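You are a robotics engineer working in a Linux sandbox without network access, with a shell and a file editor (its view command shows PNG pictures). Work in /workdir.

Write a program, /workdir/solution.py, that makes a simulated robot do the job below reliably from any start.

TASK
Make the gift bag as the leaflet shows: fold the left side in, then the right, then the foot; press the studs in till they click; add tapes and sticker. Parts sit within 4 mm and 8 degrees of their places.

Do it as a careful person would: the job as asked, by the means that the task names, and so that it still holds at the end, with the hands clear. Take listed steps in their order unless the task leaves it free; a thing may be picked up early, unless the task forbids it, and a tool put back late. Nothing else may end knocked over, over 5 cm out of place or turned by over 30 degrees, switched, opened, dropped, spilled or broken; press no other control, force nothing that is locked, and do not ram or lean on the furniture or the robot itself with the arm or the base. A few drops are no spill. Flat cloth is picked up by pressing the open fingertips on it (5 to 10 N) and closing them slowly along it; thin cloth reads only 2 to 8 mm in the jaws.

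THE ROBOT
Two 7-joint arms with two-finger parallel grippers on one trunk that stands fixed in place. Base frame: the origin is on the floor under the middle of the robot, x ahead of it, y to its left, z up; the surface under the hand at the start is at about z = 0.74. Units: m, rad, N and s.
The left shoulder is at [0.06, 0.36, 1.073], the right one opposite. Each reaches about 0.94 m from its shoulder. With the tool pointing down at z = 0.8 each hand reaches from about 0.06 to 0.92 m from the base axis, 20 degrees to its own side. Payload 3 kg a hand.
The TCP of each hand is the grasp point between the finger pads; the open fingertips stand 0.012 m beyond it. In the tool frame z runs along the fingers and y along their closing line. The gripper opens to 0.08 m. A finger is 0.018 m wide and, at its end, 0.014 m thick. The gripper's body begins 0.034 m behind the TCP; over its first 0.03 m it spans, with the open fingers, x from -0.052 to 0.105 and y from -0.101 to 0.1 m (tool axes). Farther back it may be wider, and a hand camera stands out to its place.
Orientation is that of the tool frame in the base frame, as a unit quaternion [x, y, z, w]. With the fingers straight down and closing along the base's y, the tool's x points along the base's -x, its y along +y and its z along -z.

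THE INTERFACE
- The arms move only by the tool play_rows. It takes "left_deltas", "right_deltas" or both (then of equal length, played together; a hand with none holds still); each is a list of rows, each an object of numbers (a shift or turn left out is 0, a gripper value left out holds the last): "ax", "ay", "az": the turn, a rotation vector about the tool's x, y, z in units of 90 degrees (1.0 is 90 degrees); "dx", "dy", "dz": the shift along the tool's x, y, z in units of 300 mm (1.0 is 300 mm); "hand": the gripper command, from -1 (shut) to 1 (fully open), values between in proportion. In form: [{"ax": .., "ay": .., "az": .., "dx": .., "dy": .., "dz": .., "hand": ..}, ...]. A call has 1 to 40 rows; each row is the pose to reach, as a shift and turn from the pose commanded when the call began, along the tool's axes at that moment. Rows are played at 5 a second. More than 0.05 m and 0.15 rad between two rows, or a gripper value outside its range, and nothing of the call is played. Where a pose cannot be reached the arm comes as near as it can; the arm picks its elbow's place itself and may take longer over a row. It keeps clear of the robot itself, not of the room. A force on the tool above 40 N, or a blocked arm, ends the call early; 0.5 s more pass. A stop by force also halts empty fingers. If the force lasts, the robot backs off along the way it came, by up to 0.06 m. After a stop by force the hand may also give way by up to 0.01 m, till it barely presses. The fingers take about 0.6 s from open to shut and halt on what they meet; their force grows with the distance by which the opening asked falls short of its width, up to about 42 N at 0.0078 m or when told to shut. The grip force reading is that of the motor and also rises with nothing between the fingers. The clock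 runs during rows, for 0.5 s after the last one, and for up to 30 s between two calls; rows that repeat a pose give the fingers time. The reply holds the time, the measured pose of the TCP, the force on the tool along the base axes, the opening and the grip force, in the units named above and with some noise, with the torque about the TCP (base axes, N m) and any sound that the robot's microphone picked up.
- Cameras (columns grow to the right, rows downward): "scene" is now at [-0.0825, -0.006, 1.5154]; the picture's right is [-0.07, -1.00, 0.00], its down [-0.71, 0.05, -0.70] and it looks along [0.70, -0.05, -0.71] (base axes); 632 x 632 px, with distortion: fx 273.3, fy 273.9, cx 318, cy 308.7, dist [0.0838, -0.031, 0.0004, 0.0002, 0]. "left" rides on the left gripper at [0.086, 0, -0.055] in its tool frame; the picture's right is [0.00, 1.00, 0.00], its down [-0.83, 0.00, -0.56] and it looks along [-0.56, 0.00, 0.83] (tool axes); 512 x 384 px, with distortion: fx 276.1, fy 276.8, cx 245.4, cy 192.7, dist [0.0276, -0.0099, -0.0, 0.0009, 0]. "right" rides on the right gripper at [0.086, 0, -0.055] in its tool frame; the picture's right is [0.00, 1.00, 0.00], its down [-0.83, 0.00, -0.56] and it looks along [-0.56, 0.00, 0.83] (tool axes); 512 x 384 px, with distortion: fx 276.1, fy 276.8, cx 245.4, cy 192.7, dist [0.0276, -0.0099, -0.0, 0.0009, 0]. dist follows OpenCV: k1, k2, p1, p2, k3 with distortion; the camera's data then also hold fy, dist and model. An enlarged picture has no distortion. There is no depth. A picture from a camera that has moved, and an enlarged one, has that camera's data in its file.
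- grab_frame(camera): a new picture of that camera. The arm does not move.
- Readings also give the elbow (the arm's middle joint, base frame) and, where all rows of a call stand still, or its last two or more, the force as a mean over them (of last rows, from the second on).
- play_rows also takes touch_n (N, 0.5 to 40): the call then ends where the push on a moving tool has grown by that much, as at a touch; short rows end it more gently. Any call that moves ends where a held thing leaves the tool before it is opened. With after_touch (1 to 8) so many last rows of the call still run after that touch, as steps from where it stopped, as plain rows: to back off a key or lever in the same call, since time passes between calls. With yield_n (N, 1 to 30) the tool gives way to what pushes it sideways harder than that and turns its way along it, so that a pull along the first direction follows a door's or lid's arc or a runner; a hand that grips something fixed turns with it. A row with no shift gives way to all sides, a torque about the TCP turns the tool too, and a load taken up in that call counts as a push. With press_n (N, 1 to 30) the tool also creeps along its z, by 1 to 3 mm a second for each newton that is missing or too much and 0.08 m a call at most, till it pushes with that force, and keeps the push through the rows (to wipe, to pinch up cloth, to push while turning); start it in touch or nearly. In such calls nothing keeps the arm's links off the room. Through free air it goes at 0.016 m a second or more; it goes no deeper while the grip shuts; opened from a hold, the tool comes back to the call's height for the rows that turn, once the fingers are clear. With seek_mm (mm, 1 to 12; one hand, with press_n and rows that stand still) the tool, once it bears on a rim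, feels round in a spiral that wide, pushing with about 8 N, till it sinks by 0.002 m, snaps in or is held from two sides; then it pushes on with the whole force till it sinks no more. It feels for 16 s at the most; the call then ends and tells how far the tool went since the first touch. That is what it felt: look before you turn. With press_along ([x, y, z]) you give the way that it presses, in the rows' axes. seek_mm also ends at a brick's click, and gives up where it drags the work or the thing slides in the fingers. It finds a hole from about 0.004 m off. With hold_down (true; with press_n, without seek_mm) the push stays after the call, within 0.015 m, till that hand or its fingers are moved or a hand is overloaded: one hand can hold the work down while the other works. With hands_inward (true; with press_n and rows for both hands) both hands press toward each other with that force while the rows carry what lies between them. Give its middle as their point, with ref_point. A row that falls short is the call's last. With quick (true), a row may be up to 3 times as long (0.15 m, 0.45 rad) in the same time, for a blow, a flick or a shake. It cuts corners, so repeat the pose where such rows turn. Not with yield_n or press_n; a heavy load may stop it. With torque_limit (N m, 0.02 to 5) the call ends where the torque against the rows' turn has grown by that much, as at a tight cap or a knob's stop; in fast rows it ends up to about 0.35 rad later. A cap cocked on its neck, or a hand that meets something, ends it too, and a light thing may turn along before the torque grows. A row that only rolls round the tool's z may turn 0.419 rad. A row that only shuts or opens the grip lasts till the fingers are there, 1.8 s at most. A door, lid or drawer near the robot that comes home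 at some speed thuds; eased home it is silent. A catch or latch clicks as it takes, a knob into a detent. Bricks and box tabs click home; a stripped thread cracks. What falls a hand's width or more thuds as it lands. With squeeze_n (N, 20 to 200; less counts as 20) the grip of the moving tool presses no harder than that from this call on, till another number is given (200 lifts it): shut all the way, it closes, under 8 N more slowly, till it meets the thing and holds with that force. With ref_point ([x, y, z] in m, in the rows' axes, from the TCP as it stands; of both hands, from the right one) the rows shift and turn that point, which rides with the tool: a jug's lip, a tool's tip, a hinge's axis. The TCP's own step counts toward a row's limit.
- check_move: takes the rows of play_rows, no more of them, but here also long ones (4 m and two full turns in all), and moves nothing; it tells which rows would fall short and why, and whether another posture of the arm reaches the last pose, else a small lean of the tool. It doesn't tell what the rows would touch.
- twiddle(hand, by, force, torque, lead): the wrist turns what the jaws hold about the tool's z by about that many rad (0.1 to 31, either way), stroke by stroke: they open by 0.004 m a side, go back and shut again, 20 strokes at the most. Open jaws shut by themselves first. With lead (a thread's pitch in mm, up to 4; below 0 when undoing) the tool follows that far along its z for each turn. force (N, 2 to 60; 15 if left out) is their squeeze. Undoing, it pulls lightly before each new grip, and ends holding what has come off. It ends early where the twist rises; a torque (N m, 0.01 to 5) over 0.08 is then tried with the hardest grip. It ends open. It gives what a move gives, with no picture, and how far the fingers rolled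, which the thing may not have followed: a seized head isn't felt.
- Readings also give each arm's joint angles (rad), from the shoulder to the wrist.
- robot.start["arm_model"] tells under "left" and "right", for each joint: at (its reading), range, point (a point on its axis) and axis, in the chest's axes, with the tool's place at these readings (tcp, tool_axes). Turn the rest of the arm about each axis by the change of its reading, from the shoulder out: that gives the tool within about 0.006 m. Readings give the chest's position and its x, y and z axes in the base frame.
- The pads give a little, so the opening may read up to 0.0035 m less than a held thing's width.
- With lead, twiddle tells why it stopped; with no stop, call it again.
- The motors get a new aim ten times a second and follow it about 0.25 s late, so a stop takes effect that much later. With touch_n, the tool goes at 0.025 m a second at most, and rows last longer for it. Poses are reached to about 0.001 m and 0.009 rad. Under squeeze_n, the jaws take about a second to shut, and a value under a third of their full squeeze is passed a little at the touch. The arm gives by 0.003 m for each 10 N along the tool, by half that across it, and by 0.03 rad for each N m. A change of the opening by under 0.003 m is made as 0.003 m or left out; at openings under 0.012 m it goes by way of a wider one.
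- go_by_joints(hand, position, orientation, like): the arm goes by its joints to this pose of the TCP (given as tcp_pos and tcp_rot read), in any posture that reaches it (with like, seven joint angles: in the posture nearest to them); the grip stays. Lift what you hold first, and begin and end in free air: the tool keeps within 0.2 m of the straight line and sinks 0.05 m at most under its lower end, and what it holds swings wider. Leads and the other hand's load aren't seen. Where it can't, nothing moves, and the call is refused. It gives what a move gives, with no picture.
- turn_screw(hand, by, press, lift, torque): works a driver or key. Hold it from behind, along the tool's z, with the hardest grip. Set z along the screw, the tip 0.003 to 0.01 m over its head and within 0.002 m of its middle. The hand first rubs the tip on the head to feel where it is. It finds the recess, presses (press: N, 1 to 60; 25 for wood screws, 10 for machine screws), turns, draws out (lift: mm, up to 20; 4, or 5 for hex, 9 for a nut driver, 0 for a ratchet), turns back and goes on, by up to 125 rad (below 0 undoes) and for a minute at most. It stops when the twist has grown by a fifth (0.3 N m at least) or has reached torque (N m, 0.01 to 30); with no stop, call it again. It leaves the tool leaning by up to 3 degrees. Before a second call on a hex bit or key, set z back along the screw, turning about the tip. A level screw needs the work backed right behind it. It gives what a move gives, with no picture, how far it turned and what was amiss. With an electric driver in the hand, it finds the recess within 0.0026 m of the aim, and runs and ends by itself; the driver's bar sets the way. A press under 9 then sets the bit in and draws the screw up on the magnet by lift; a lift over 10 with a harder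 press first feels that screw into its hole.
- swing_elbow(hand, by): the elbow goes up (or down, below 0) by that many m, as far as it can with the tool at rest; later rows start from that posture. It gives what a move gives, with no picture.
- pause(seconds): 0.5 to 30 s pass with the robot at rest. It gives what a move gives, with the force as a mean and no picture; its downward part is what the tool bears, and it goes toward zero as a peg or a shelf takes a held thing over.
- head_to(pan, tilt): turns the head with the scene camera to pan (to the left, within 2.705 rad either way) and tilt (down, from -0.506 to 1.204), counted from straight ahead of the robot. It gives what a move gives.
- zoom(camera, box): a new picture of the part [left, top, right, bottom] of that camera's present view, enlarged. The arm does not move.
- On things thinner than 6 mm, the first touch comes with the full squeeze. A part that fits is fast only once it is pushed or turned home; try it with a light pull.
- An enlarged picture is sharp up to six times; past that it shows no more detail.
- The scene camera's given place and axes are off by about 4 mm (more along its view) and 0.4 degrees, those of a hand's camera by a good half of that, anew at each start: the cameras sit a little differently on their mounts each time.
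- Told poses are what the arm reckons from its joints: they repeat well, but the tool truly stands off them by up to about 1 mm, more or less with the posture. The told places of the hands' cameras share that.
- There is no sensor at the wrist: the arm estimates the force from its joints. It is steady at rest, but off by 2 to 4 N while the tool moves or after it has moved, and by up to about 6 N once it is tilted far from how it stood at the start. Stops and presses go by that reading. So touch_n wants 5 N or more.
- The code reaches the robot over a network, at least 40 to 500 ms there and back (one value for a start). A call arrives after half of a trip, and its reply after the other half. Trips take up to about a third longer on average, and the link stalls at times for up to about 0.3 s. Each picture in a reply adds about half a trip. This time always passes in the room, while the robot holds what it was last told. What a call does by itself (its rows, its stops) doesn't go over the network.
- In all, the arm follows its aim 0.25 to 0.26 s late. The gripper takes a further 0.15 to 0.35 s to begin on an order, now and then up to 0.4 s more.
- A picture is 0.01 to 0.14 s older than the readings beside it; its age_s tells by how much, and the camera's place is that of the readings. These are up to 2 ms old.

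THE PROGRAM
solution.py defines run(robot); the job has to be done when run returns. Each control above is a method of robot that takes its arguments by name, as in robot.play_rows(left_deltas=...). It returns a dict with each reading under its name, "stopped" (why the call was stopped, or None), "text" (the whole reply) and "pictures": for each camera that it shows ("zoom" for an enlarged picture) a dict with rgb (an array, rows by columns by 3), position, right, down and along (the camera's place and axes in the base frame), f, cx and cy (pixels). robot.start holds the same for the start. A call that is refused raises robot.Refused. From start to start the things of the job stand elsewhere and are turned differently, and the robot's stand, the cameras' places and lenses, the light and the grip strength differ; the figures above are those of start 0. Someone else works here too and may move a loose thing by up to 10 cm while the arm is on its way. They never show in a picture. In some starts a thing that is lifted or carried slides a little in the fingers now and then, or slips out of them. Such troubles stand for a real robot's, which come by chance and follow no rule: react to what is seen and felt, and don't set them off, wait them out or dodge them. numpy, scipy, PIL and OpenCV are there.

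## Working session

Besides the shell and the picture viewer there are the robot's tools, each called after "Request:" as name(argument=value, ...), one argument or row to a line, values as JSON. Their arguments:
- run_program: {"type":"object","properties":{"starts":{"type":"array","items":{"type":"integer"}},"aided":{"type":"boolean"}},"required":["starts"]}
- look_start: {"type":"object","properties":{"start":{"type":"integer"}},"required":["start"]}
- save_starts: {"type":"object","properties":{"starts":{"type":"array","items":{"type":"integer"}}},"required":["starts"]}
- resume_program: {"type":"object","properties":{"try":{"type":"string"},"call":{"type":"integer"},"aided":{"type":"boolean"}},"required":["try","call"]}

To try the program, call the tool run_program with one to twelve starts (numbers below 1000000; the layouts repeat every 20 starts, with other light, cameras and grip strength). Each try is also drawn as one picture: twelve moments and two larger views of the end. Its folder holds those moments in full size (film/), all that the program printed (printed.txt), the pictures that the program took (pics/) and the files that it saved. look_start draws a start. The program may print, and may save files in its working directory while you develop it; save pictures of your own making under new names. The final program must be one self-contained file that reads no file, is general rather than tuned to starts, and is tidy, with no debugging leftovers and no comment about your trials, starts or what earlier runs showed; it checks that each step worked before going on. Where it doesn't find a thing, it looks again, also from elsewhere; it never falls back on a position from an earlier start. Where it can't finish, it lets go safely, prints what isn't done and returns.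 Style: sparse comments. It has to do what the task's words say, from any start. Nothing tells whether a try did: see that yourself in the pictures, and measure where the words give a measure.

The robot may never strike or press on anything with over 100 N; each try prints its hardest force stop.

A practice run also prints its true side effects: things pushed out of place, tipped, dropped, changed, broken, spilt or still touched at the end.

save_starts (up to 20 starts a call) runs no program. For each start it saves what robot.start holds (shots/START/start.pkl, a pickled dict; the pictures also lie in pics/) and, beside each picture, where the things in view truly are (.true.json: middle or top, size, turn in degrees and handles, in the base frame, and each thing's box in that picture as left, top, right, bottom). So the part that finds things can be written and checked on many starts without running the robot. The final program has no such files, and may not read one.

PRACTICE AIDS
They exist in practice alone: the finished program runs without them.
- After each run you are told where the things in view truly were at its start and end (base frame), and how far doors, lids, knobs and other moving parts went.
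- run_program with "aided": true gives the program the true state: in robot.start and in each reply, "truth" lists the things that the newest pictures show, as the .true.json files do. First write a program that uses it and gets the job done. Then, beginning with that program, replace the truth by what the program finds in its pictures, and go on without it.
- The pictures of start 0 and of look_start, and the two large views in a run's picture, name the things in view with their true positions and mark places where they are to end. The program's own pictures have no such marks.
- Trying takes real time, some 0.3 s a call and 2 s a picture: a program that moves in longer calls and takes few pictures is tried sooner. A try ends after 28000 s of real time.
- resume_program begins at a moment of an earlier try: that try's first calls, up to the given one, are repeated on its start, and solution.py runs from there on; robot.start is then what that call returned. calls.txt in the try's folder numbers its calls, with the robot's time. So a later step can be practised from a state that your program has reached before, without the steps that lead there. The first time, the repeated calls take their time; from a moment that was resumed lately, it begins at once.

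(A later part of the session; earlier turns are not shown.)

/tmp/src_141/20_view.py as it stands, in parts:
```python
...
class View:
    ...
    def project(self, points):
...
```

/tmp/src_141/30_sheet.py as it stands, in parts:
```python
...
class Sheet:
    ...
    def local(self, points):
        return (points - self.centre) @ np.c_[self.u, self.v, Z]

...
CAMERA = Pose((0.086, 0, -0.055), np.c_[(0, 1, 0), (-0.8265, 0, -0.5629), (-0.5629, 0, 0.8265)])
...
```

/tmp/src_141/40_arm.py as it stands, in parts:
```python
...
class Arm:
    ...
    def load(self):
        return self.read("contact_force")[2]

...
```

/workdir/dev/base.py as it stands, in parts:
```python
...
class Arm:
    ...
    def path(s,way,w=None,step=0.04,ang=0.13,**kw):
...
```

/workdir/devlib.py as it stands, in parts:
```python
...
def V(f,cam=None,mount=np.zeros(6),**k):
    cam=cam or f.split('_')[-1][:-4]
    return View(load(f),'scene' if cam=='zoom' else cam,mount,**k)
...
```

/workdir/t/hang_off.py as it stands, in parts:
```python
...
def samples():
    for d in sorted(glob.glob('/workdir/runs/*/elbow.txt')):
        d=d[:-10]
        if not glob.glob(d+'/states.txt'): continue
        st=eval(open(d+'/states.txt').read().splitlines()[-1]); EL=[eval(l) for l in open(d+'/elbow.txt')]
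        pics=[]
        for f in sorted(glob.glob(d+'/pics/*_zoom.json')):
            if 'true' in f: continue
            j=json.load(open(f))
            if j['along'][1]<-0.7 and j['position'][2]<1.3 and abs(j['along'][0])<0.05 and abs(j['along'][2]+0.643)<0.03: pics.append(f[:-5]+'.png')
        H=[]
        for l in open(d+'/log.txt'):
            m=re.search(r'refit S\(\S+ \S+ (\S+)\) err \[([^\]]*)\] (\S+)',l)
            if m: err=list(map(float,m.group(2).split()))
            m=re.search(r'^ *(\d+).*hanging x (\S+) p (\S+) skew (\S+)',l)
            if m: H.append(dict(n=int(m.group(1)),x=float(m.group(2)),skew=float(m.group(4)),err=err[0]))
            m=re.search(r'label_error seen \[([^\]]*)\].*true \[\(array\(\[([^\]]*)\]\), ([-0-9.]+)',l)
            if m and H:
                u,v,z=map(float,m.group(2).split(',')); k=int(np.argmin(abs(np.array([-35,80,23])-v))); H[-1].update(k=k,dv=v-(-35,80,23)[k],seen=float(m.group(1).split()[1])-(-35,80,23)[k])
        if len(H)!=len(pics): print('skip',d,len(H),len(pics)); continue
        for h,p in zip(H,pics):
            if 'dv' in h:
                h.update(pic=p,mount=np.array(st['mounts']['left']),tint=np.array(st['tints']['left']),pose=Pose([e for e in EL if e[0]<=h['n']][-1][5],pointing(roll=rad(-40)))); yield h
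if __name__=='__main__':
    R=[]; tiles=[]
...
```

Request:
resume_program(
  try="141_start211",
  call=277,
  aided=true,
)

```text
start 211: the program ran to its end; ended at 383 s after 10 calls; force stops 0; side effects: press stud does not stay where it was left; picture: runs/146_start211/film.png
truly, at the start (base frame, m): printed sheet middle [0.466, -0.095, 0.74], turned -102.0 degrees; white tape strip middle [0.346, -0.388, 0.785], turned -84.0 degrees; white tape strip middle [0.405, -0.382, 0.785], turned -84.0 degrees; purple sticker middle [0.47, -0.373, 0.786], turned -84.0 degrees; gold press stud middle [0.594, 0.294, 0.747], turned 116.0 degrees; gold press stud middle [0.583, 0.213, 0.747], turned 18.0 degrees; leaflet middle [0.72, 0.022, 0.873], turned -90.0 degrees; stud holder middle [0.468, 0.24, 0.748], turned -90.0 degrees; printed sheet right flap middle [0.442, -0.217, 0.756], turned to 19.5 degrees (shut 180.0, open 0.0); printed sheet left flap middle [0.492, 0.025, 0.756], turned to 19.5 degrees (shut 180.0, open 0.0); tape strip holder middle [0.412, -0.401, 0.762], turned -84.0 degrees; printed sheet foot flap middle [0.341, -0.069, 0.751], turned to 32.0 degrees (shut 180.0, open 0.0)
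truly, at the end (base frame, m): printed sheet middle [0.495, -0.035, 0.74], turned -91.0 degrees; white tape strip middle [0.346, -0.388, 0.785], turned -84.0 degrees; white tape strip middle [0.405, -0.382, 0.785], turned -84.0 degrees; purple sticker middle [0.47, -0.373, 0.786], turned -84.0 degrees; stud holder middle [0.468, 0.24, 0.748], turned -90.0 degrees; printed sheet left flap middle [0.497, -0.001, 0.742], turned to 179.6 degrees (shut 180.0, open 0.0); tape strip holder middle [0.412, -0.401, 0.762], turned -84.0 degrees; printed sheet foot flap middle [0.404, -0.033, 0.745], turned to 179.6 degrees (shut 180.0, open 0.0); printed sheet right flap middle [0.495, -0.069, 0.744], turned to 179.7 degrees (shut 180.0, open 0.0); leaflet middle [0.72, 0.022, 0.873], turned -90.0 degrees
truly, parts that move: printed sheet right flap turns from 180 (shut) to 0 (open) degrees: 19.5 at the start, 19.5 to 179.7 on the way, 179.7 at the end; printed sheet left flap turns from 180 (shut) to 0 (open) degrees: 19.5 at the start, 19.5 to 179.6 on the way, 179.6 at the end; printed sheet foot flap turns from 180 (shut) to 0 (open) degrees: 32 at the start, 32 to 179.6 on the way, 179.6 at the end
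a tcp [0.4    0.3187 0.7584] w 0.0126 F [0.3, 0.4, -0.2]
    [0.4, 0.321, 0.747] local [-7.5  0.   8.9] 6 134.0
clock: 378.7
left_tcp_pos: [0.4, 0.3187, 0.7584]
left_tcp_rot: [-0.684, 0.686, -0.176, -0.174]
left_
b tcp [0.4    0.3187 0.7584] w 0.0234 F [0.3, 0.5, -0.2]
    [0.401, 0.319, 0.728] local [-14.8  -0.9  26.5] 1 134.0
c tcp [0.4    0.3187 0.7584] w 0.0234 F [0.4, 0.4, -0.1]
```

```bash
cd /workdir; cat > /tmp/peek3.py <<'E'
import numpy as np
from scipy.spatial.transform import Rotation as R
def show(robot,tag):
    r=robot.grab_frame(camera='left')
    s=robot.pause(seconds=0.5)
    p=np.array(s['left_tcp_pos']); A=R.from_quat(s['left_tcp_rot']).as_matrix()
    print(tag,'tcp',p,'w',s['left_width'],'F',s['left_contact_force'],[(t.get('centre'),((np.array(t['centre'])-p)@A*1e3).round(1).tolist(),t.get('tilt')) for t in r['truth'] if 'stud' in t['name'] and 'holder' not in t['name'] and np.linalg.norm(np.array(t['centre'])-p)<0.06])
    return A
def mv(robot,A,d,n=2):
    l=np.array(d)@A/0.3
    return robot.play_rows(left_deltas=[dict(dx=l[0]*k/n,dy=l[1]*k/n,dz=l[2]*k/n) for k in range(1,n+1)])
def run(robot):
    A=show(robot,'a')
    mv(robot,A,(0,0,-0.001)); show(robot,'down1')
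    mv(robot,A,(0,0,-0.001)); show(robot,'down2')
    mv(robot,A,(0,0,0.004)); show(robot,'up2')
    r=robot.play_rows(left_deltas=[{'hand':2*0.024/0.08-1}])
    show(robot,'b')
    show(robot,'c')
E
cp /tmp/peek3.py solution.py
```

```text
(no output)
```

Request:
resume_program(
  try="141_start211",
  call=277,
  aided=true,
)

```text
start 211: the program ran to its end; ended at 388 s after 16 calls; force stops 0; side effects: press stud does not stay where it was left; picture: runs/147_start211/film.png
truly, at the start (base frame, m): printed sheet middle [0.466, -0.095, 0.74], turned -102.0 degrees; white tape strip middle [0.346, -0.388, 0.785], turned -84.0 degrees; white tape strip middle [0.405, -0.382, 0.785], turned -84.0 degrees; purple sticker middle [0.47, -0.373, 0.786], turned -84.0 degrees; gold press stud middle [0.594, 0.294, 0.747], turned 116.0 degrees; gold press stud middle [0.583, 0.213, 0.747], turned 18.0 degrees; leaflet middle [0.72, 0.022, 0.873], turned -90.0 degrees; stud holder middle [0.468, 0.24, 0.748], turned -90.0 degrees; printed sheet right flap middle [0.442, -0.217, 0.756], turned to 19.5 degrees (shut 180.0, open 0.0); printed sheet left flap middle [0.492, 0.025, 0.756], turned to 19.5 degrees (shut 180.0, open 0.0); tape strip holder middle [0.412, -0.401, 0.762], turned -84.0 degrees; printed sheet foot flap middle [0.341, -0.069, 0.751], turned to 32.0 degrees (shut 180.0, open 0.0)
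truly, at the end (base frame, m): printed sheet middle [0.495, -0.035, 0.74], turned -91.0 degrees; white tape strip middle [0.346, -0.388, 0.785], turned -84.0 degrees; white tape strip middle [0.405, -0.382, 0.785], turned -84.0 degrees; purple sticker middle [0.47, -0.373, 0.786], turned -84.0 degrees; stud holder middle [0.468, 0.24, 0.748], turned -90.0 degrees; printed sheet left flap middle [0.497, -0.001, 0.742], turned to 179.6 degrees (shut 180.0, open 0.0); tape strip holder middle [0.412, -0.401, 0.762], turned -84.0 degrees; printed sheet foot flap middle [0.404, -0.033, 0.745], turned to 179.6 degrees (shut 180.0, open 0.0); printed sheet right flap middle [0.495, -0.069, 0.744], turned to 179.7 degrees (shut 180.0, open 0.0); leaflet middle [0.72, 0.022, 0.873], turned -90.0 degrees
truly, parts that move: printed sheet right flap turns from 180 (shut) to 0 (open) degrees: 19.5 at the start, 19.5 to 179.7 on the way, 179.7 at the end; printed sheet left flap turns from 180 (shut) to 0 (open) degrees: 19.5 at the start, 19.5 to 179.6 on the way, 179.6 at the end; printed sheet foot flap turns from 180 (shut) to 0 (open) degrees: 32 at the start, 32 to 179.6 on the way, 179.6 at the end
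a tcp [0.4    0.3187 0.7584] w 0.0126 F [0.3, 0.5, -0.2] [([0.4, 0.321, 0.747], [-7.5, 0.0, 8.9], 6)]
down1 tcp [0.4001 0.3187 0.7584] w 0.0126 F [-0.2, 0.2, 3.1] [([0.4, 0.321, 0.747], [-7.5, 0.1, 8.9], 6)]
down2 tcp [0.4002 0.3188 0.7584] w 0.0126 F [-0.6, 0.0, 6.4] [([0.4, 0.321, 0.747], [-7.4, 0.3, 8.9], 6)]
up2 tcp [0.4002 0.3189 0.7604] w 0.0126 F [0.3, 0.6, -0.9] [([0.4, 0.321, 0.749], [-7.3, 0.2, 9.0], 6)]
b tcp [0.4002 0.3189 0.7604] w 0.0234 F [0.3, 0.6, -0.8] []
c tcp [0.4002 0.3189 0.7604] w 0.0234 F [0.3, 0.6, -0.8] []
```

```bash
cd /workdir; cat runs/{121,126,128,132,133,134,140,141}_*/printed.txt | sed 's/^[^:]*: //' | grep -v "^setting\|^laying\|^folding" | cut -c1-70 | sed 's/[0-9.]\+/N/g' | sort | uniq -c | sort -rn | head -40; grep -l "click\|stand in its" runs/{121,126,128,132,133,134,140,141}_*/printed.txt; ls -d runs/{121,126,128,132,133,134,140,141}_* | wc -l; for t in 132 133 140; do grep -c " pick " runs/${t}_*/log.txt | cut -d: -f2 | tr '\n' ' '; done
```

```text
     72 The gift bag is madeN
     50 no loose stud is to be seen
     16 the stud has gone
      9 the stud isn't to be seen there
      7 a hand doesn't get to its place
      6 the stud is caught in the flap
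      6 the second tape isn't on the bag
      6 stopped in row N (left hand): the held thing left the tool; the comman
      6 stopped in row N (left hand): the held thing left the tool; the comma
      5 the stud doesn't click
      2 the flap springs back
      2 the fingers missed the stud
      2 stopped in row N (right hand): the arm was blocked (arm near the robot
      2 stopped in row N (left hand): the force on the tool passed its limit a
      2 go_by_joints was refused: it found no way there; nothing moved
      2 a pose is out of reach
      1 the stud doesn't stand in its socket
      1 the first tape lies N mm and N degrees off
      1 stopped in row N (right hand): the force on the tool passed its limit 
      1 stopped in row N (right hand): the arm was blocked (forearm on someth
      1 stopped in row N (right hand): the arm was blocked (arm near the robo
      1 smoothing the second tape; laying the sticker; smoothing the sticker; 
runs/126_start160/printed.txt
runs/128_start180/printed.txt
runs/132_start181/printed.txt
runs/134_start206/printed.txt
runs/141_start211/printed.txt
runs/141_start218/printed.txt
86
4 10 7 5 5 5 3 5 3 6 7 1 4 8 4 3 4 4 3 3 4 4 6 4 4 8 3 4 4 3 4 3 4 14 5 5 
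```

```bash
cd /workdir; for r in 126_start160 128_start180 132_start181; do echo == $r; cat runs/$r/printed.txt; grep -n -B9 -A7 ">recover" runs/$r/log.txt | grep -v "free_shift" | cut -c1-170 | sed -n '1,45p'; done; cat runs/134_start206/printed.txt runs/141_start218/printed.txt
```

```text
== 126_start160
setting stud 2: the stud doesn't click
The gift bag is made.
57- 198   331  examine at [815.2 303.6 749.4] tilt 0 az 0 err [0.2 0.6 0.4] true tilt 0
58- 198   331  grasp_plan yaw 0 pitch 0 at [0.  0.  4.5] room 0.0162
59- 204   341  pick left w 0.0125
60- 205   344  carry [0.6 0.3 0.7]
61- 207   344  refit S(0.724 0.105 -91) err [ 2.9 -1.4  0.5] 0.4 ang [178. 178. 180.] true ['179.6', '179.7', '179.6']
62-IN [ 3  0 12]/0 6N -> [ 0  1 11]/27 -0N
63- 213   352  refit S(0.724 0.105 -91) err [ 2.9 -1.2  0.5] -0.1 ang [178. 178. 180.] true ['179.6', '179.7', '179.6']
64- 214   354 >push_home 
65: 223   365 >recover 
66- 227   370  survey S(0.742 0.104 -94) err [ 2.8 -0.3  0.5] 0.3 ang [180. 180. 180.] true ['', '', ''] studs [[655, 163], [640, 419]] fix 3
67- 231   380  examine at [653.9 165.5 753.5] tilt 4 az 44 err [-0.2  0.4  1.5] true tilt 0
68- 231   380  grasp_plan yaw -136 pitch 0 at [0.  0.  4.5] room 0.0679
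69- 238   390  pick left w 0.0122
70- 239   396  carry [ 0.6 -0.2  1.5]
71- 243   402  set_aside [700.  420.  749.9] pitch 4
72- 246   405  survey S(0.741 0.104 -94) err [ 3.  -1.3  0.5] 0.1 ang [180. 180. 180.] true ['', '', ''] studs [[640, 419], [699, 418]] fix 3
--
144- 445   766  label_error seen [ 0.1 22. ] 1.7 true [(array([-0.9, 22. ,  4. ]), 0.0)]
145- 448   779 >attempt leaving the bag on the table
147- 448   779 >drag [60.  0.  0.]
148- 452   790  refit S(0.601 0.003 -95) err [0.8 0.3 0.8] 0.1 ang [180. 179. 180.] true ['179.6', '179.7', '179.6']
149- 461   802  press left want 15 load 13.3 depth 9.8 sunk 2.0
150- 465   811  survey S(0.667 0.002 -95) err [ 2.9 -0.7  0.8] 0.4 ang [180. 180. 180.] true ['', '', ''] studs [] fix 3
152- 465   811 >attempt getting clear
153: 465   811 >recover 
== 128_start180
setting stud 2: the stud doesn't click
The gift bag is made.
52- 188   320  examine at [814.6 303.6 748.9] tilt 0 az 0 err [-0.4  0.6 -0.1] true tilt 0
53- 188   320  grasp_plan yaw 0 pitch 0 at [0.  0.  4.5] room 0.0176
54- 194   331  pick left w 0.0126
55- 195   334  carry [-1.6  0.5 -1. ]
56- 197   334  refit S(0.724 0.072 -90) err [ 2.8 -1.7 -0. ] 0.6 ang [179. 179. 180.] true ['179.6', '179.7', '179.6']
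57-IN [ 4  0 12]/0 8N -> [ 1  1 12]/36 -1N
58- 203   342  refit S(0.724 0.071 -90) err [ 3.  -1.6 -0. ] 0.6 ang [179. 178. 180.] true ['179.6', '179.7', '179.6']
59- 204   344 >push_home 
60: 212   355 >recover 
61- 216   360  survey S(0.725 0.072 -90) err [ 3.9  0.  -0. ] -0.2 ang [180. 180. 180.] true ['', '', ''] studs [[636, 126], [640, 419]] fix 3
62- 220   370  examine at [632.  127.5 754. ] tilt 35 az -128 err [-0.3  0.4  0.4] true tilt 36
63- 220   370  grasp_plan yaw 52 pitch 0 at [-4.  -0.   4.9] room 0.1239
64- 227   382  pick left w 0.0126
65- 228   387  carry [-1.5  0.  -0.5]
66-   ! 230 [] stopped in row 9 (left hand): the force on the tool changed by as much as was asked; the commanded pose now lies on the row's line, as far along as the too
67- 232   394  set_aside [700.  420.  748.9] pitch 35
--
142- 444   776  label_error seen [-0.5 23.5] 1.7 true [(array([-1.4, 23. ,  4. ]), 0.0)]
143- 447   789 >attempt leaving the bag on the table
145- 447   789 >drag [40.  0.  0.]
146- 449   791  refit S(0.615 -0.028 -91) err [-0.5 -0.3  0.3] 0.4 ang [180. 178. 180.] true ['179.6', '179.7', '179.6']
147- 458   803  press right want 15 load 14.2 depth 8.6 sunk 1.7
148- 463   813  survey S(0.661 -0.028 -91) err [ 3.4 -0.2  0.3] 0.4 ang [180. 180. 180.] true ['', '', ''] studs [] fix 3
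150- 463   813 >attempt getting clear
151: 463   813 >recover 
== 132_start181
setting stud 3: the stud doesn't click
The gift bag is made.
84- 281   411  examine at [460.6 260.4 749.2] tilt 0 az 0 err [-0.4  0.4  0.2] true tilt 0
85- 281   411  grasp_plan yaw 0 pitch 0 at [0.  0.  4.5] room 0.0164
86- 287   419  pick left w 0.0124
87- 288   424  carry [ 0.  -0.6  0.7]
88- 290   424  refit S(0.475 0.013 -92) err [-0.8  2.4  0.3] 1.0 ang [177. 177. 180.] true ['179.6', '179.7', '179.6']
89-IN [-1  0 12]/0 5N -> [ 2  1 11]/27 -0N
90- 296   430  refit S(0.476 0.013 -92) err [-0.5  1.6  0.3] 1.4 ang [177. 177. 180.] true ['179.6', '179.7', '179.6']
91- 297   432 >push_home 
92: 303   439 >recover 
93- 307   446  survey S(0.475 0.009 -93) err [0.9 0.5 0.3] 0.6 ang [180. 180. 180.] true ['', '', ''] studs [[381, -40]] fix 3
94- 311   455  examine at [381.2 -39.2 752.9] tilt 3 az 151 err [0.3 0.7 0.9] true tilt 0
95- 311   455  grasp_plan yaw -29 pitch 0 at [0.  0.  4.5] room 0.1119
96- 318   464  pick left w 0.0126
97- 319   469  carry [-0.6 -0.3 -0. ]
98-   ! 321 [] stopped in row 8 (left hand): the force on the tool changed by as much as was asked; the commanded pose now lies on the row's line, as far along as the too
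99- 323   475  set_aside [400.  320.  749.2] pitch 3
--
146- 473   705  hanging x -0.3 p 2.5 skew 0.0 free 35
147- 479   716  landing_miss 0.3  b[0 0] [11  0 22] -1/44 |
148- 484   720  landing_miss -4.5  b[-5  0] [ 8  0 15] -1/10 |
149-ST 1N b[1 0] [ 7  0 15] -1/14 | 1N b[-5  0] [ 8  0 15] -1/10 | 10N b[-6  1] [ 9  0 14] 0/8 | 9N b[-4  2] [0 0 4] 0/2 | up b[-5  1] [0 0 4] 0/0 |
150- 492   730 >attempt smoothing the sticker
151- 494   732  label_error seen [ 0.5 23. ] 1.7 true [(array([-0.2, 23. ,  4. ]), 0.0)]
152- 497   745 >attempt leaving the bag on the table
154- 497   745 >attempt getting clear
155: 497   745 >recover 
setting stud 3: the stud doesn't stand in its socket
The gift bag is made.
setting stud 3: the stud doesn't click
The gift bag is made.
```

```bash
cd /workdir; cat src/20_view.py | sed -n 1,194p; cat devlib.py picio.py | head -60; ls runs/140_start183/pics | sed -n 1,12p; cat runs/140_start183/pics/$(ls runs/140_start183/pics | grep left.json | sed -n 3p)
```

```text
# ---------------------------------------------------------------- pictures

def fill_hull(mask, pixels):
    cv2.fillConvexPoly(mask, cv2.convexHull(np.round(pixels * 8).astype(np.int32)), 1, shift=3)


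def chroma(rgb):
    """Greenness and warmth; neither changes in a shadow."""
    r, g, b = np.moveaxis(np.log(rgb + 5.0), -1, 0)
    return np.stack([g - (r + b) / 2, (r - b) / 2], -1)


class View:
    """A picture with its camera. Colours are told relative to the table's, as likenesses from 0 to 1."""

    def __init__(self, picture, camera, mount, tint=None):
        self.camera = camera
        self.rgb = np.asarray(picture["rgb"], np.float32)
        self.told = Pose(picture["position"], np.c_[picture["right"], picture["down"], picture["along"]])
        self.focal = np.array([picture["f"], picture.get("fy", picture["f"])])
        self.centre = np.array([picture["cx"], picture["cy"]]) - 0.5
        self.dist = np.asarray(picture.get("dist", np.zeros(5)), float)
        self.set_mount(mount)
        smooth = cv2.GaussianBlur(self.rgb, (0, 0), 0.7)
        colour, value = chroma(smooth), smooth.max(-1)
        self.tint, level = self._table_colour(colour[::3, ::3], value[::3, ::3], tint)
        self.green, self.warm = np.moveaxis(colour - self.tint, -1, 0).astype(np.float32)
        self.light = (value / level).astype(np.float32)
        self.hidden = np.zeros(value.shape, bool)

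    @staticmethod
    def _table_colour(colour, value, tint):
        colour, value = colour[value > 40], value[value > 40]
        if tint is None:
            greenish = colour[(colour[:, 0] > 0.13) & (colour[:, 0] < 0.32) & (np.abs(colour[:, 1]) < 0.3)]
            tint = np.median(greenish, axis=0) if len(greenish) else np.array([0.2, 0.0])
        for _ in range(3):
            near = np.linalg.norm(colour - tint, axis=1) < 0.05
            if near.sum() <= 0.03 * len(near):
                return tint, 0.6 * np.percentile(value, 80) if len(value) else 100.0
            tint = np.median(colour[near], axis=0)
        return tint, np.median(value[near])

    @cached_property
    def foreign(self):
        return ramp(np.hypot(np.minimum(self.green, 0.6 * self.green), 1.2 * self.warm), 0.06, 0.13)

    @cached_property
    def paper(self):
        return self.foreign * ramp(self.light, 0.3, 0.5)

    @cached_property
    def vivid(self):
        vivid = self.paper * ramp(np.hypot(self.green + 0.16, self.warm - 0.03), 0.15, 0.25)
        return cv2.morphologyEx(vivid, cv2.MORPH_CLOSE, disc(3))

    @cached_property
    def white(self):
        return np.maximum(self.foreign - self.vivid, 0) * ramp(self.light, 0.6, 0.9)

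    @cached_property
    def purple(self):
        return ramp(-self.green, 0.25, 0.4) * ramp(0.1 * -self.green - self.warm, 0.0, 0.08)

    @cached_property
    def strip(self):
        """White, purple or a blend of the two, in any light."""
        blend = ramp(-self.green, 0.16, 0.8)
        off = np.hypot(self.green + 0.16 + 0.64 * blend, self.warm - 0.04 + 0.28 * blend)
        return cv2.morphologyEx(1 - ramp(off, 0.13, 0.21), cv2.MORPH_OPEN, disc(5))

    @cached_property
    def wood(self):
        return ramp(self.warm, 0.12, 0.2) * ramp(0.2 - np.abs(self.green + 0.04), 0.0, 0.06)

    @cached_property
    def gold(self):
        return ramp(self.warm + 0.3 * self.green, 0.4, 0.56) * ramp(self.light, 0.15, 0.3)

    def set_mount(self, mount):
        self.eye = Pose(self.told.world(mount[:3]), self.told.axes @ turn(mount[3:]))

    def project(self, points):
        q = self.eye.local(points)
        x, y = np.clip(np.moveaxis(q[..., :2] / np.maximum(q[..., 2:], 1e-3), -1, 0), -1.7, 1.7)
        k1, k2, p1, p2, k3 = self.dist
        r2 = np.minimum(x * x + y * y, 2.9)
        gain = 1 + r2 * (k1 + r2 * (k2 + r2 * k3))
        return self.centre + self.focal * np.stack([x * gain + 2 * p1 * x * y + p2 * (r2 + 2 * x * x),
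                                                    y * gain + 2 * p2 * x * y + p1 * (r2 + 2 * y * y)], -1)

    def rays(self, pixels):
        flat = ((np.reshape(pixels, (-1, 1, 2)) - self.centre) / self.focal).astype(np.float64)
        flat = cv2.undistortPoints(flat, np.eye(3), self.dist)[:, 0]
        return np.c_[flat, np.ones(len(flat))] @ self.eye.axes.T

    def meet(self, rays, z):
        """Where rays from the camera meet a level."""
        return self.eye.at + rays * ((z - self.eye.at[2]) / np.minimum(rays[:, 2:], -1e-3))

    def scale(self, point):
        """Pixels to the metre at a point."""
        return self.focal[0] / max(self.eye.local(point)[2], 1e-3)

    def shows(self, pixels, margin=3):
        size = np.array(self.hidden.shape[::-1]) - 1
        columns, rows = np.clip(np.round(pixels), 0, size).astype(int).T
        return np.all((pixels >= margin) & (pixels <= size - margin), axis=-1) & ~self.hidden[rows, columns]

    @staticmethod
    def sample(image, pixels):
        pixels = pixels.astype(np.float32)
        return cv2.remap(image.astype(np.float32), pixels[..., 0], pixels[..., 1], cv2.INTER_LINEAR)

    def cover(self, solids, grow=0):
        """The pixels that convex solids, each given by points, cover."""
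        mask = np.zeros(self.hidden.shape, np.uint8)
        for points in solids:
            points = points[self.eye.local(points)[:, 2] > 0.02]
            if len(points) > 2:
                fill_hull(mask, self.project(points))
        return cv2.dilate(mask, disc(2 * grow + 1)) > 0

    def normals(self, points, ahead, middles):
        """The pixels of points on outlines, and the normals there that lead away from the middles."""
        pixels = self.project(points)
        normals = (self.project(ahead) - pixels)[:, ::-1] * (1, -1)
        normals /= np.linalg.norm(normals, axis=1, keepdims=True) + 1e-9
        inward = np.sum(normals * (pixels - self.project(middles)), axis=1, keepdims=True) < 0
        return pixels, np.where(inward, -normals, normals)

    def edges(self, likeness, pixels, normals, reach):
        """Seeks along each outward normal for where `likeness` ends. Gives the spots and which were found."""
        steps = np.arange(-2 * int(reach) - 8, 2 * int(reach) + 9) / 2
        lines = pixels[:, None] + normals[:, None] * steps[:, None]
        sideways = normals[:, None, ::-1] * (1, -1)
        like = sum(self.sample(likeness, lines + k * sideways) for k in (-1, 0, 1)) / 3
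        rgb = sum(self.sample(self.rgb, lines + k * sideways) ** 2.2 for k in (-1, 0, 1)) / 3e3
        n = len(steps) - 16
        contrast = sum(like[:, k:k + n] - like[:, 16 - k:16 - k + n] for k in range(7)) / 7
        best = np.argmax(contrast - 0.15 * np.abs(steps[8:-8]) / reach, axis=1)
        rows = np.arange(len(pixels))
        window = rgb[rows[:, None], best[:, None] + np.arange(17)]
        step = window[:, 13:].mean(1) - window[:, :4].mean(1)
        slope = np.maximum(np.einsum("nkc,nc->nk", np.diff(window[:, 2:15], axis=1), step), 0) ** 2 + 1e-6
        offset = steps[best + 8] + slope @ (np.arange(12) - 5.5) / slope.sum(1) / 2
        found = pixels + normals * offset[:, None]
        return found, (contrast[rows, best] > 0.55) & (np.abs(offset) < reach)

    def misses(self, points, normals, found):
        """By how many pixels points lie beyond the edges that were found for them."""
        return np.sum((self.project(points) - found) * normals, axis=1)

    def edge_miss(self, likeness, points, out):
        """How far beyond some points, in a level direction, the edge of `likeness` runs."""
        miss = 0.0
        for _ in range(2):
            moved = points + out * miss
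            pixels, normals = self.normals(moved, moved + 0.001 * np.cross(Z, out), moved - 0.005 * out)
            found, good = self.edges(likeness, pixels, normals, 0.008 * self.scale(moved[0]))
            if good.sum() > 4:
                miss += np.median((self.meet(self.rays(found), moved[0, 2]) - moved)[good] @ out)
        return miss

    def match(self, likeness, solids, centre, yaws, span, cell):
        """Slides the silhouette of some solids over the level of `centre`. Gives the best score, place and yaw."""
        shadows = [[(self.meet(centre + points @ turn(Z * yaw).T - self.eye.at, centre[2]) - centre)[:, :2] / cell
                    for points in solids] for yaw in yaws]
        half, slide = int(max(np.abs(part).max() for shadow in shadows for part in shadow)) + 6, int(span / cell)
        steps = np.arange(-half - slide, half + slide + 1) * cell
        pixels = self.project(centre + X * steps[None, :, None] + Y * steps[:, None, None])
        like, fits = (self.sample(image * ~self.hidden, pixels) for image in (likeness, 2 * likeness - 1))
        found = []
        for yaw, shadow in zip(yaws, shadows):
            inner = np.zeros((2 * half + 1,) * 2, np.uint8)
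            for part in shadow:
                fill_hull(inner, part + half)
            outer, rim = cv2.dilate(inner, disc(9)) - inner, inner - cv2.erode(inner, disc(9))
            scores = (cv2.matchTemplate(fits, np.float32(inner / inner.sum() + rim / rim.sum()) / 2, cv2.TM_CCORR)
                      - cv2.matchTemplate(like, np.float32(outer / outer.sum()), cv2.TM_CCORR))
            _, score, _, spot = cv2.minMaxLoc(scores)
            found.append((score, centre + np.r_[np.array(spot) - slide, 0] * cell, yaw))
        return max(found, key=lambda item: item[0])

    def find(self, likeness, solids, centre, yaw, span, swing, cell):
        """Matches coarsely, then finely. Gives the score and the pose."""
        for coarse in (3, 1):
            step = np.clip(1.5 * coarse * cell / np.abs(np.vstack(solids)[:, :2]).max(), 0.01, 0.15)
            yaws = yaw + step * np.arange(-round(swing / step), round(swing / step) + 1)
            score, centre, yaw = self.match(likeness, solids, centre, yaws, span, coarse * cell)
            span, swing = 16 * cell, 2 * step
        return score, Pose(centre, turn(Z * yaw))
import glob,json,re,sys,time
src=''.join(open(f).read() for f in sorted(glob.glob('/workdir/src/*.py')))
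exec(compile(src,'src','exec'))
from picio import load
from mont import mont
np.set_printoptions(precision=4,suppress=True,linewidth=220)
from tab2 import truth
def tsheet(s):
    t=[t for t in truth(s%20) if t['name']=='printed sheet'][0]
    return Sheet([*t['centre'][:2],0.741,rad(t['yaw']),*rad([19.6,19.6,32])])
def V(f,cam=None,mount=np.zeros(6),**k):
    cam=cam or f.split('_')[-1][:-4]
    return View(load(f),'scene' if cam=='zoom' else cam,mount,**k)
def canvas(view,s=2): return cv2.resize(view.rgb.astype(np.uint8)[:,:,::-1],None,fx=s,fy=s,interpolation=cv2.INTER_CUBIC)
def poly(im,view,pts,col=(255,0,255),hull=True):
    s=im.shape[1]/view.rgb.shape[1]; q=np.round(((view.project(pts)+.5)*s-.5)*8).astype(np.int32)
    cv2.polylines(im,[cv2.convexHull(q) if hull else q],True,col,1,cv2.LINE_AA,3)
def draw(view,sheet,reach=0.0025,s=2):
    im=canvas(view,s)
    for f in sheet.faces(): poly(im,view,f)
    for p in sheet.outline(view,reach)[3]: cv2.circle(im,tuple(np.round(((p+.5)*s-.5)*8).astype(int).tolist()),6*s,(0,0,255),-1,cv2.LINE_AA,3)
    return im
import json,cv2,numpy as np
def load(path):
    j=json.load(open(path[:-4]+'.json'))
    p={k:(np.array(v) if isinstance(v,list) else v) for k,v in j.items()}
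    p['rgb']=cv2.imread(path)[:,:,::-1].copy(); return p
000_left.json
000_left.png
000_right.json
000_right.png
000_scene.json
000_scene.png
006_scene.json
006_scene.png
007_zoom.json
007_zoom.png
008_zoom.json
008_zoom.png
{"position": [0.3263, 0.0142, 0.988], "right": [-0.0014, 1.0, 0.0007], "down": [0.826, 0.0008, 0.5636], "along": [0.5636, 0.0014, -0.826], "f": 276.1, "cx": 245.4, "cy": 192.7, "fy": 276.8, "dist": [0.0276, -0.0099, -0.0, 0.0009, 0], "model": "radial", "age_s": 0.084}
```

```bash
cd /workdir; sed -n 1,75p src/30_sheet.py; mkdir -p t; cat > t/sock.py <<'E'
from devlib import *
import os
def cases(tries):
    for d in sorted(sum([glob.glob('runs/%s_*'%t) for t in tries],[])):
        if not os.path.exists(d+'/states.txt'): continue
        sts=[eval(l) for l in open(d+'/states.txt')]
        for f in sorted(glob.glob(d+'/pics/*_left.json')):
            j=json.load(open(f))
            if 0.826<j['position'][2]<0.835 and abs(j['along'][2]+0.826)<0.004:
                yield d,f[:-5]+'.png',sts[0]
if __name__=='__main__':
    ims=[]
    for d,f,st in cases(sys.argv[1:]):
        v=V(f,mount=np.array(st['mounts']['left']),tint=np.array(st['tints']['left']))
        tool=v.told.at+v.told.axes@CAMERA.local(np.zeros(3)); tool[2]=0.7455
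        p=v.project(tool).astype(int)
        im=cv2.resize(v.rgb[p[1]-24:p[1]+24,p[0]-24:p[0]+24].astype(np.uint8)[:,:,::-1],None,fx=2.7,fy=2.7,interpolation=cv2.INTER_CUBIC)
        cv2.putText(im,d.split('start')[1]+':'+f.split('/')[-1][:3],(2,12),0,0.4,(255,255,255),1)
        ims.append(im)
    print(len(ims)); ims=ims[:108]; ims+=[ims[0]*0]*(-len(ims)%12)
    cv2.imwrite('/tmp/m1.png',np.vstack([np.hstack(ims[i:i+12]) for i in range(0,len(ims),12)]))
E
cat py.sh; ./py.sh t/sock.py 140 133 132
```

```text
# ---------------------------------------------------------------- the sheet

class Sheet:
    """The panel's middle (top face), its yaw and the three flaps' angles."""

    PANEL = np.array([(-HALF_U, -HALF_V), (HALF_U, -HALF_V), (HALF_U, HALF_V), (-HALF_U, HALF_V)])
    WING = np.array([(0, 0.0023 - HALF_V), (SIDE, 0.0023 - HALF_V), (SIDE, HALF_V), (0, HALF_V)])
    TAPERED = np.array([(0, -HALF_U), (FOOT, FOOT_TAPER - HALF_U), (FOOT, HALF_U - FOOT_TAPER), (0, HALF_U)])
    OUTLINES = (WING * (1, -1), WING, TAPERED, PANEL)

    def __init__(self, state):
        self.state = np.array(state, float)
        self.centre, self.yaw, self.angles = self.state[:3], self.state[3], self.state[4:]
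        self.u, self.v = heading(self.yaw), heading(self.yaw + np.pi / 2)

    def at(self, u, v, height=0.0):
        return self.centre + self.u * u + self.v * v + Z * height

    def local(self, points):
        return (points - self.centre) @ np.c_[self.u, self.v, Z]

    def moved(self, centre, yaw):
        return Sheet(np.r_[centre, yaw, self.angles])

    def bent(self, flap, angle):
        state = self.state.copy()
        state[4 + flap] = angle
        return Sheet(state)

    def hinge(self, flap):
        """The middle of a flap's fold line and the level direction in which the open flap points."""
        out = (-self.u, self.u, -self.v)[flap]
        return self.centre + out * (HALF_V if flap == FOOT_FLAP else HALF_U) + Z * HINGE_RISE[flap], out

    def frames(self):
        """Origin and axes of the left, right and foot flap and of the panel; the last axis leaves the inner face."""
        frames = []
        for flap, angle in enumerate(self.angles):
            origin, out = self.hinge(flap)
            normal = Z * np.cos(angle) - out * np.sin(angle)
            frames.append([origin - HINGE_RISE[flap] * normal, out * np.cos(angle) + Z * np.sin(angle),
                           (-out[1], out[0], 0.0), normal])
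        return np.array(frames + [[self.centre, self.u, self.v, Z]])

    def points(self, faces, spots):
        frames = self.frames()[faces]
        return frames[..., 0, :] + frames[..., 1, :] * spots[..., :1] + frames[..., 2, :] * spots[..., 1:]

    def inner_corners(self, share):
        """The corners of a rectangle that spans that share of the panel."""
        return self.points(PANEL_FACE, share * self.PANEL)

    def faces(self):
        return [self.points(k, outline) for k, outline in enumerate(self.OUTLINES)]

    def boxes(self):
        return [Box(Pose(frame[0], frame[1:].T), np.r_[outline.min(0), 0], np.r_[outline.max(0), 0])
                for frame, outline in zip(self.frames(), self.OUTLINES)]

    def blocks(self, eye, rays):
        """Which rays from an eye meet the sheet."""
        met = np.zeros(len(rays), bool)
        for frame, outline in zip(self.frames(), self.OUTLINES):
            start, ways = (eye - frame[0]) @ frame[1:].T, rays @ frame[1:].T
            met |= depth_in(outline, start - ways * start[2] / (ways[:, 2:] + 1e-12)) > 0
        return met

    def agreement(self, view):
        """The area (m2) in which the view shows the pale inside or the vivid print as this state would."""
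        faces, frames = self.faces(), self.frames()
        gain = np.zeros(view.hidden.shape, np.float32)
        for k in (PANEL_FACE, LEFT_FLAP, RIGHT_FLAP, FOOT_FLAP):
            inner = (view.eye.at - frames[k, 0]) @ frames[k, 3] > 0
#!/bin/bash
cd /workdir; PYTHONPATH=$PYTHONPATH:/workdir python3 "$@"
181
```

View /tmp/m1.png

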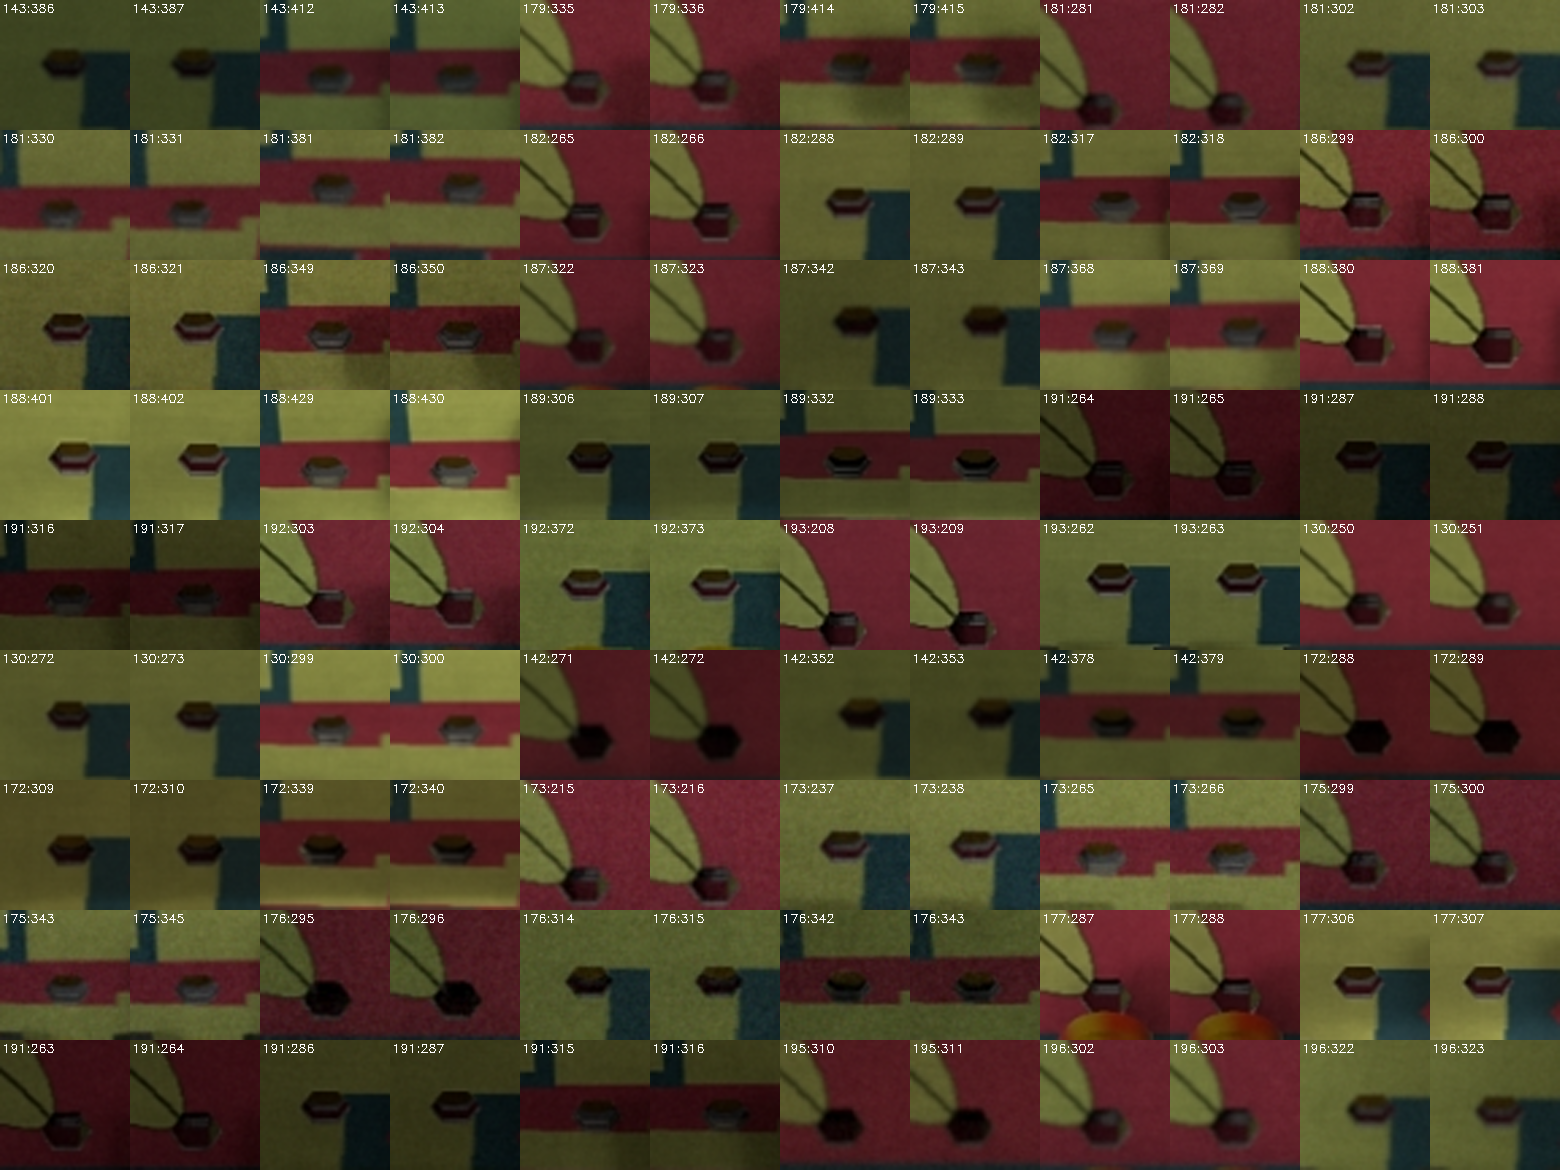

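View /tmp/m1.png

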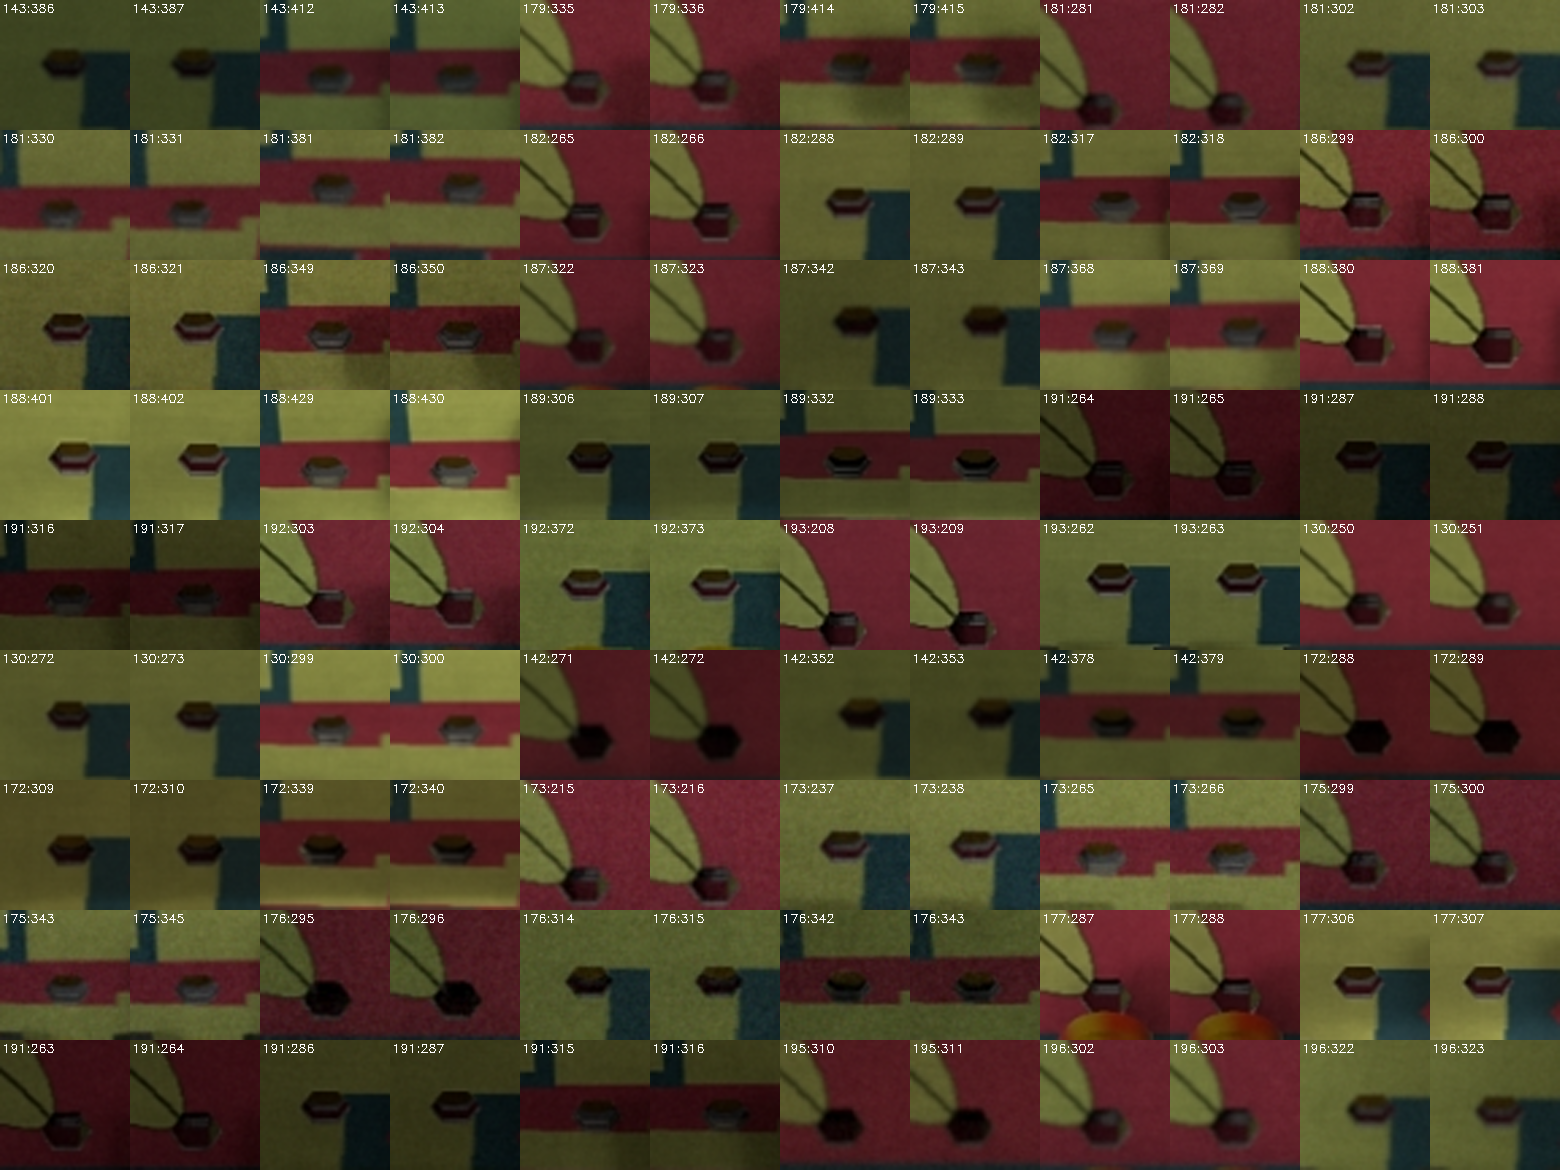

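```bash
cd /workdir; sed -i "s/0.838<n\['position'\]\[2\]<0.846/(0.838<n['position'][2]<0.846 or 0.808<n['position'][2]<0.816)/" t/sock2.py; for r in 0.003 0.0036 0.0033; do R=$r ./py.sh t/sock2.py 140 133 132 128 126 2>&1| tail -$( [ $r = 0.0033 ] && echo 50 || echo 1); done
```

```text
97 [-0.136  0.263  0.789  0.641] [1.036 1.096 0.149 0.08 ] 0.522849977016449
97 [ 0.046 -0.473  0.874  0.597] [1.024 0.717 0.192 0.04 ] 0.5754967331886292
runs/126_start160 241_left.png [ 2.5 -0.2] 1.03 0.61
runs/126_start160 326_left.png [-0.3  1.2] 0.73 0.68
runs/126_start161 278_left.png [ 0.  -0.2] 0.63 0.63
runs/126_start162 254_left.png [-0.2 -0.5] 0.55 0.52
runs/126_start163 306_left.png [-0.7 -0.3] 0.61 0.6
runs/126_start165 227_left.png [-0.5 -2.3] 0.99 0.64
runs/126_start165 253_left.png [-0.9 -2. ] 0.59 0.57
runs/126_start166 251_left.png [ 3.2 -1.3] 0.97 0.58
runs/126_start167 267_left.png [-0.7 -0. ] 0.61 0.59
runs/126_start168 380_left.png [-1. -0.] 0.59 0.58
runs/126_start170 236_left.png [-0.2 -0.3] 0.57 0.56
runs/128_start180 231_left.png [ 2.8 -1.7] 1.03 0.59
runs/128_start180 286_left.png [ 2.5 -0.5] 1.02 0.62
runs/128_start184 230_left.png [-0.5 -2. ] 0.61 0.51
runs/128_start185 186_left.png [ 1.8 -1.5] 1.02 0.65
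runs/128_start190 284_left.png [0. 0.] 0.62 0.6
runs/132_start181 303_left.png [-1.7 -1.3] 0.87 0.58
runs/132_start181 331_left.png [-2.6 -1.9] 0.59 0.58
runs/132_start181 382_left.png [-0.   0.7] 0.59 0.57
runs/132_start182 318_left.png [-1. -1.] 0.64 0.61
runs/132_start188 430_left.png [-0.5  0.2] 0.62 0.6
runs/132_start189 333_left.png [-2.   1.7] 0.85 0.77
runs/132_start191 317_left.png [-0.5 -0.3] 0.57 0.56
runs/133_start173 266_left.png [-0.7 -0.6] 0.65 0.6
runs/133_start175 345_left.png [-0.7 -0.1] 0.62 0.59
runs/133_start196 349_left.png [-0.4 -1.3] 0.58 0.54
runs/133_start197 324_left.png [ 1.7 -1. ] 1.08 0.67
runs/133_start198 344_left.png [ 0.5 -0.7] 0.62 0.6
runs/140_start178 344_left.png [-2.   0.2] 0.62 0.6
runs/140_start184 257_left.png [-0.4 -2.2] 0.92 0.59
runs/140_start185 243_left.png [ 2.8 -1. ] 1.04 0.65
97 [-0.022 -0.339  0.842  0.616] [1.054 0.774 0.181 0.05 ] 0.5510036945343018
```

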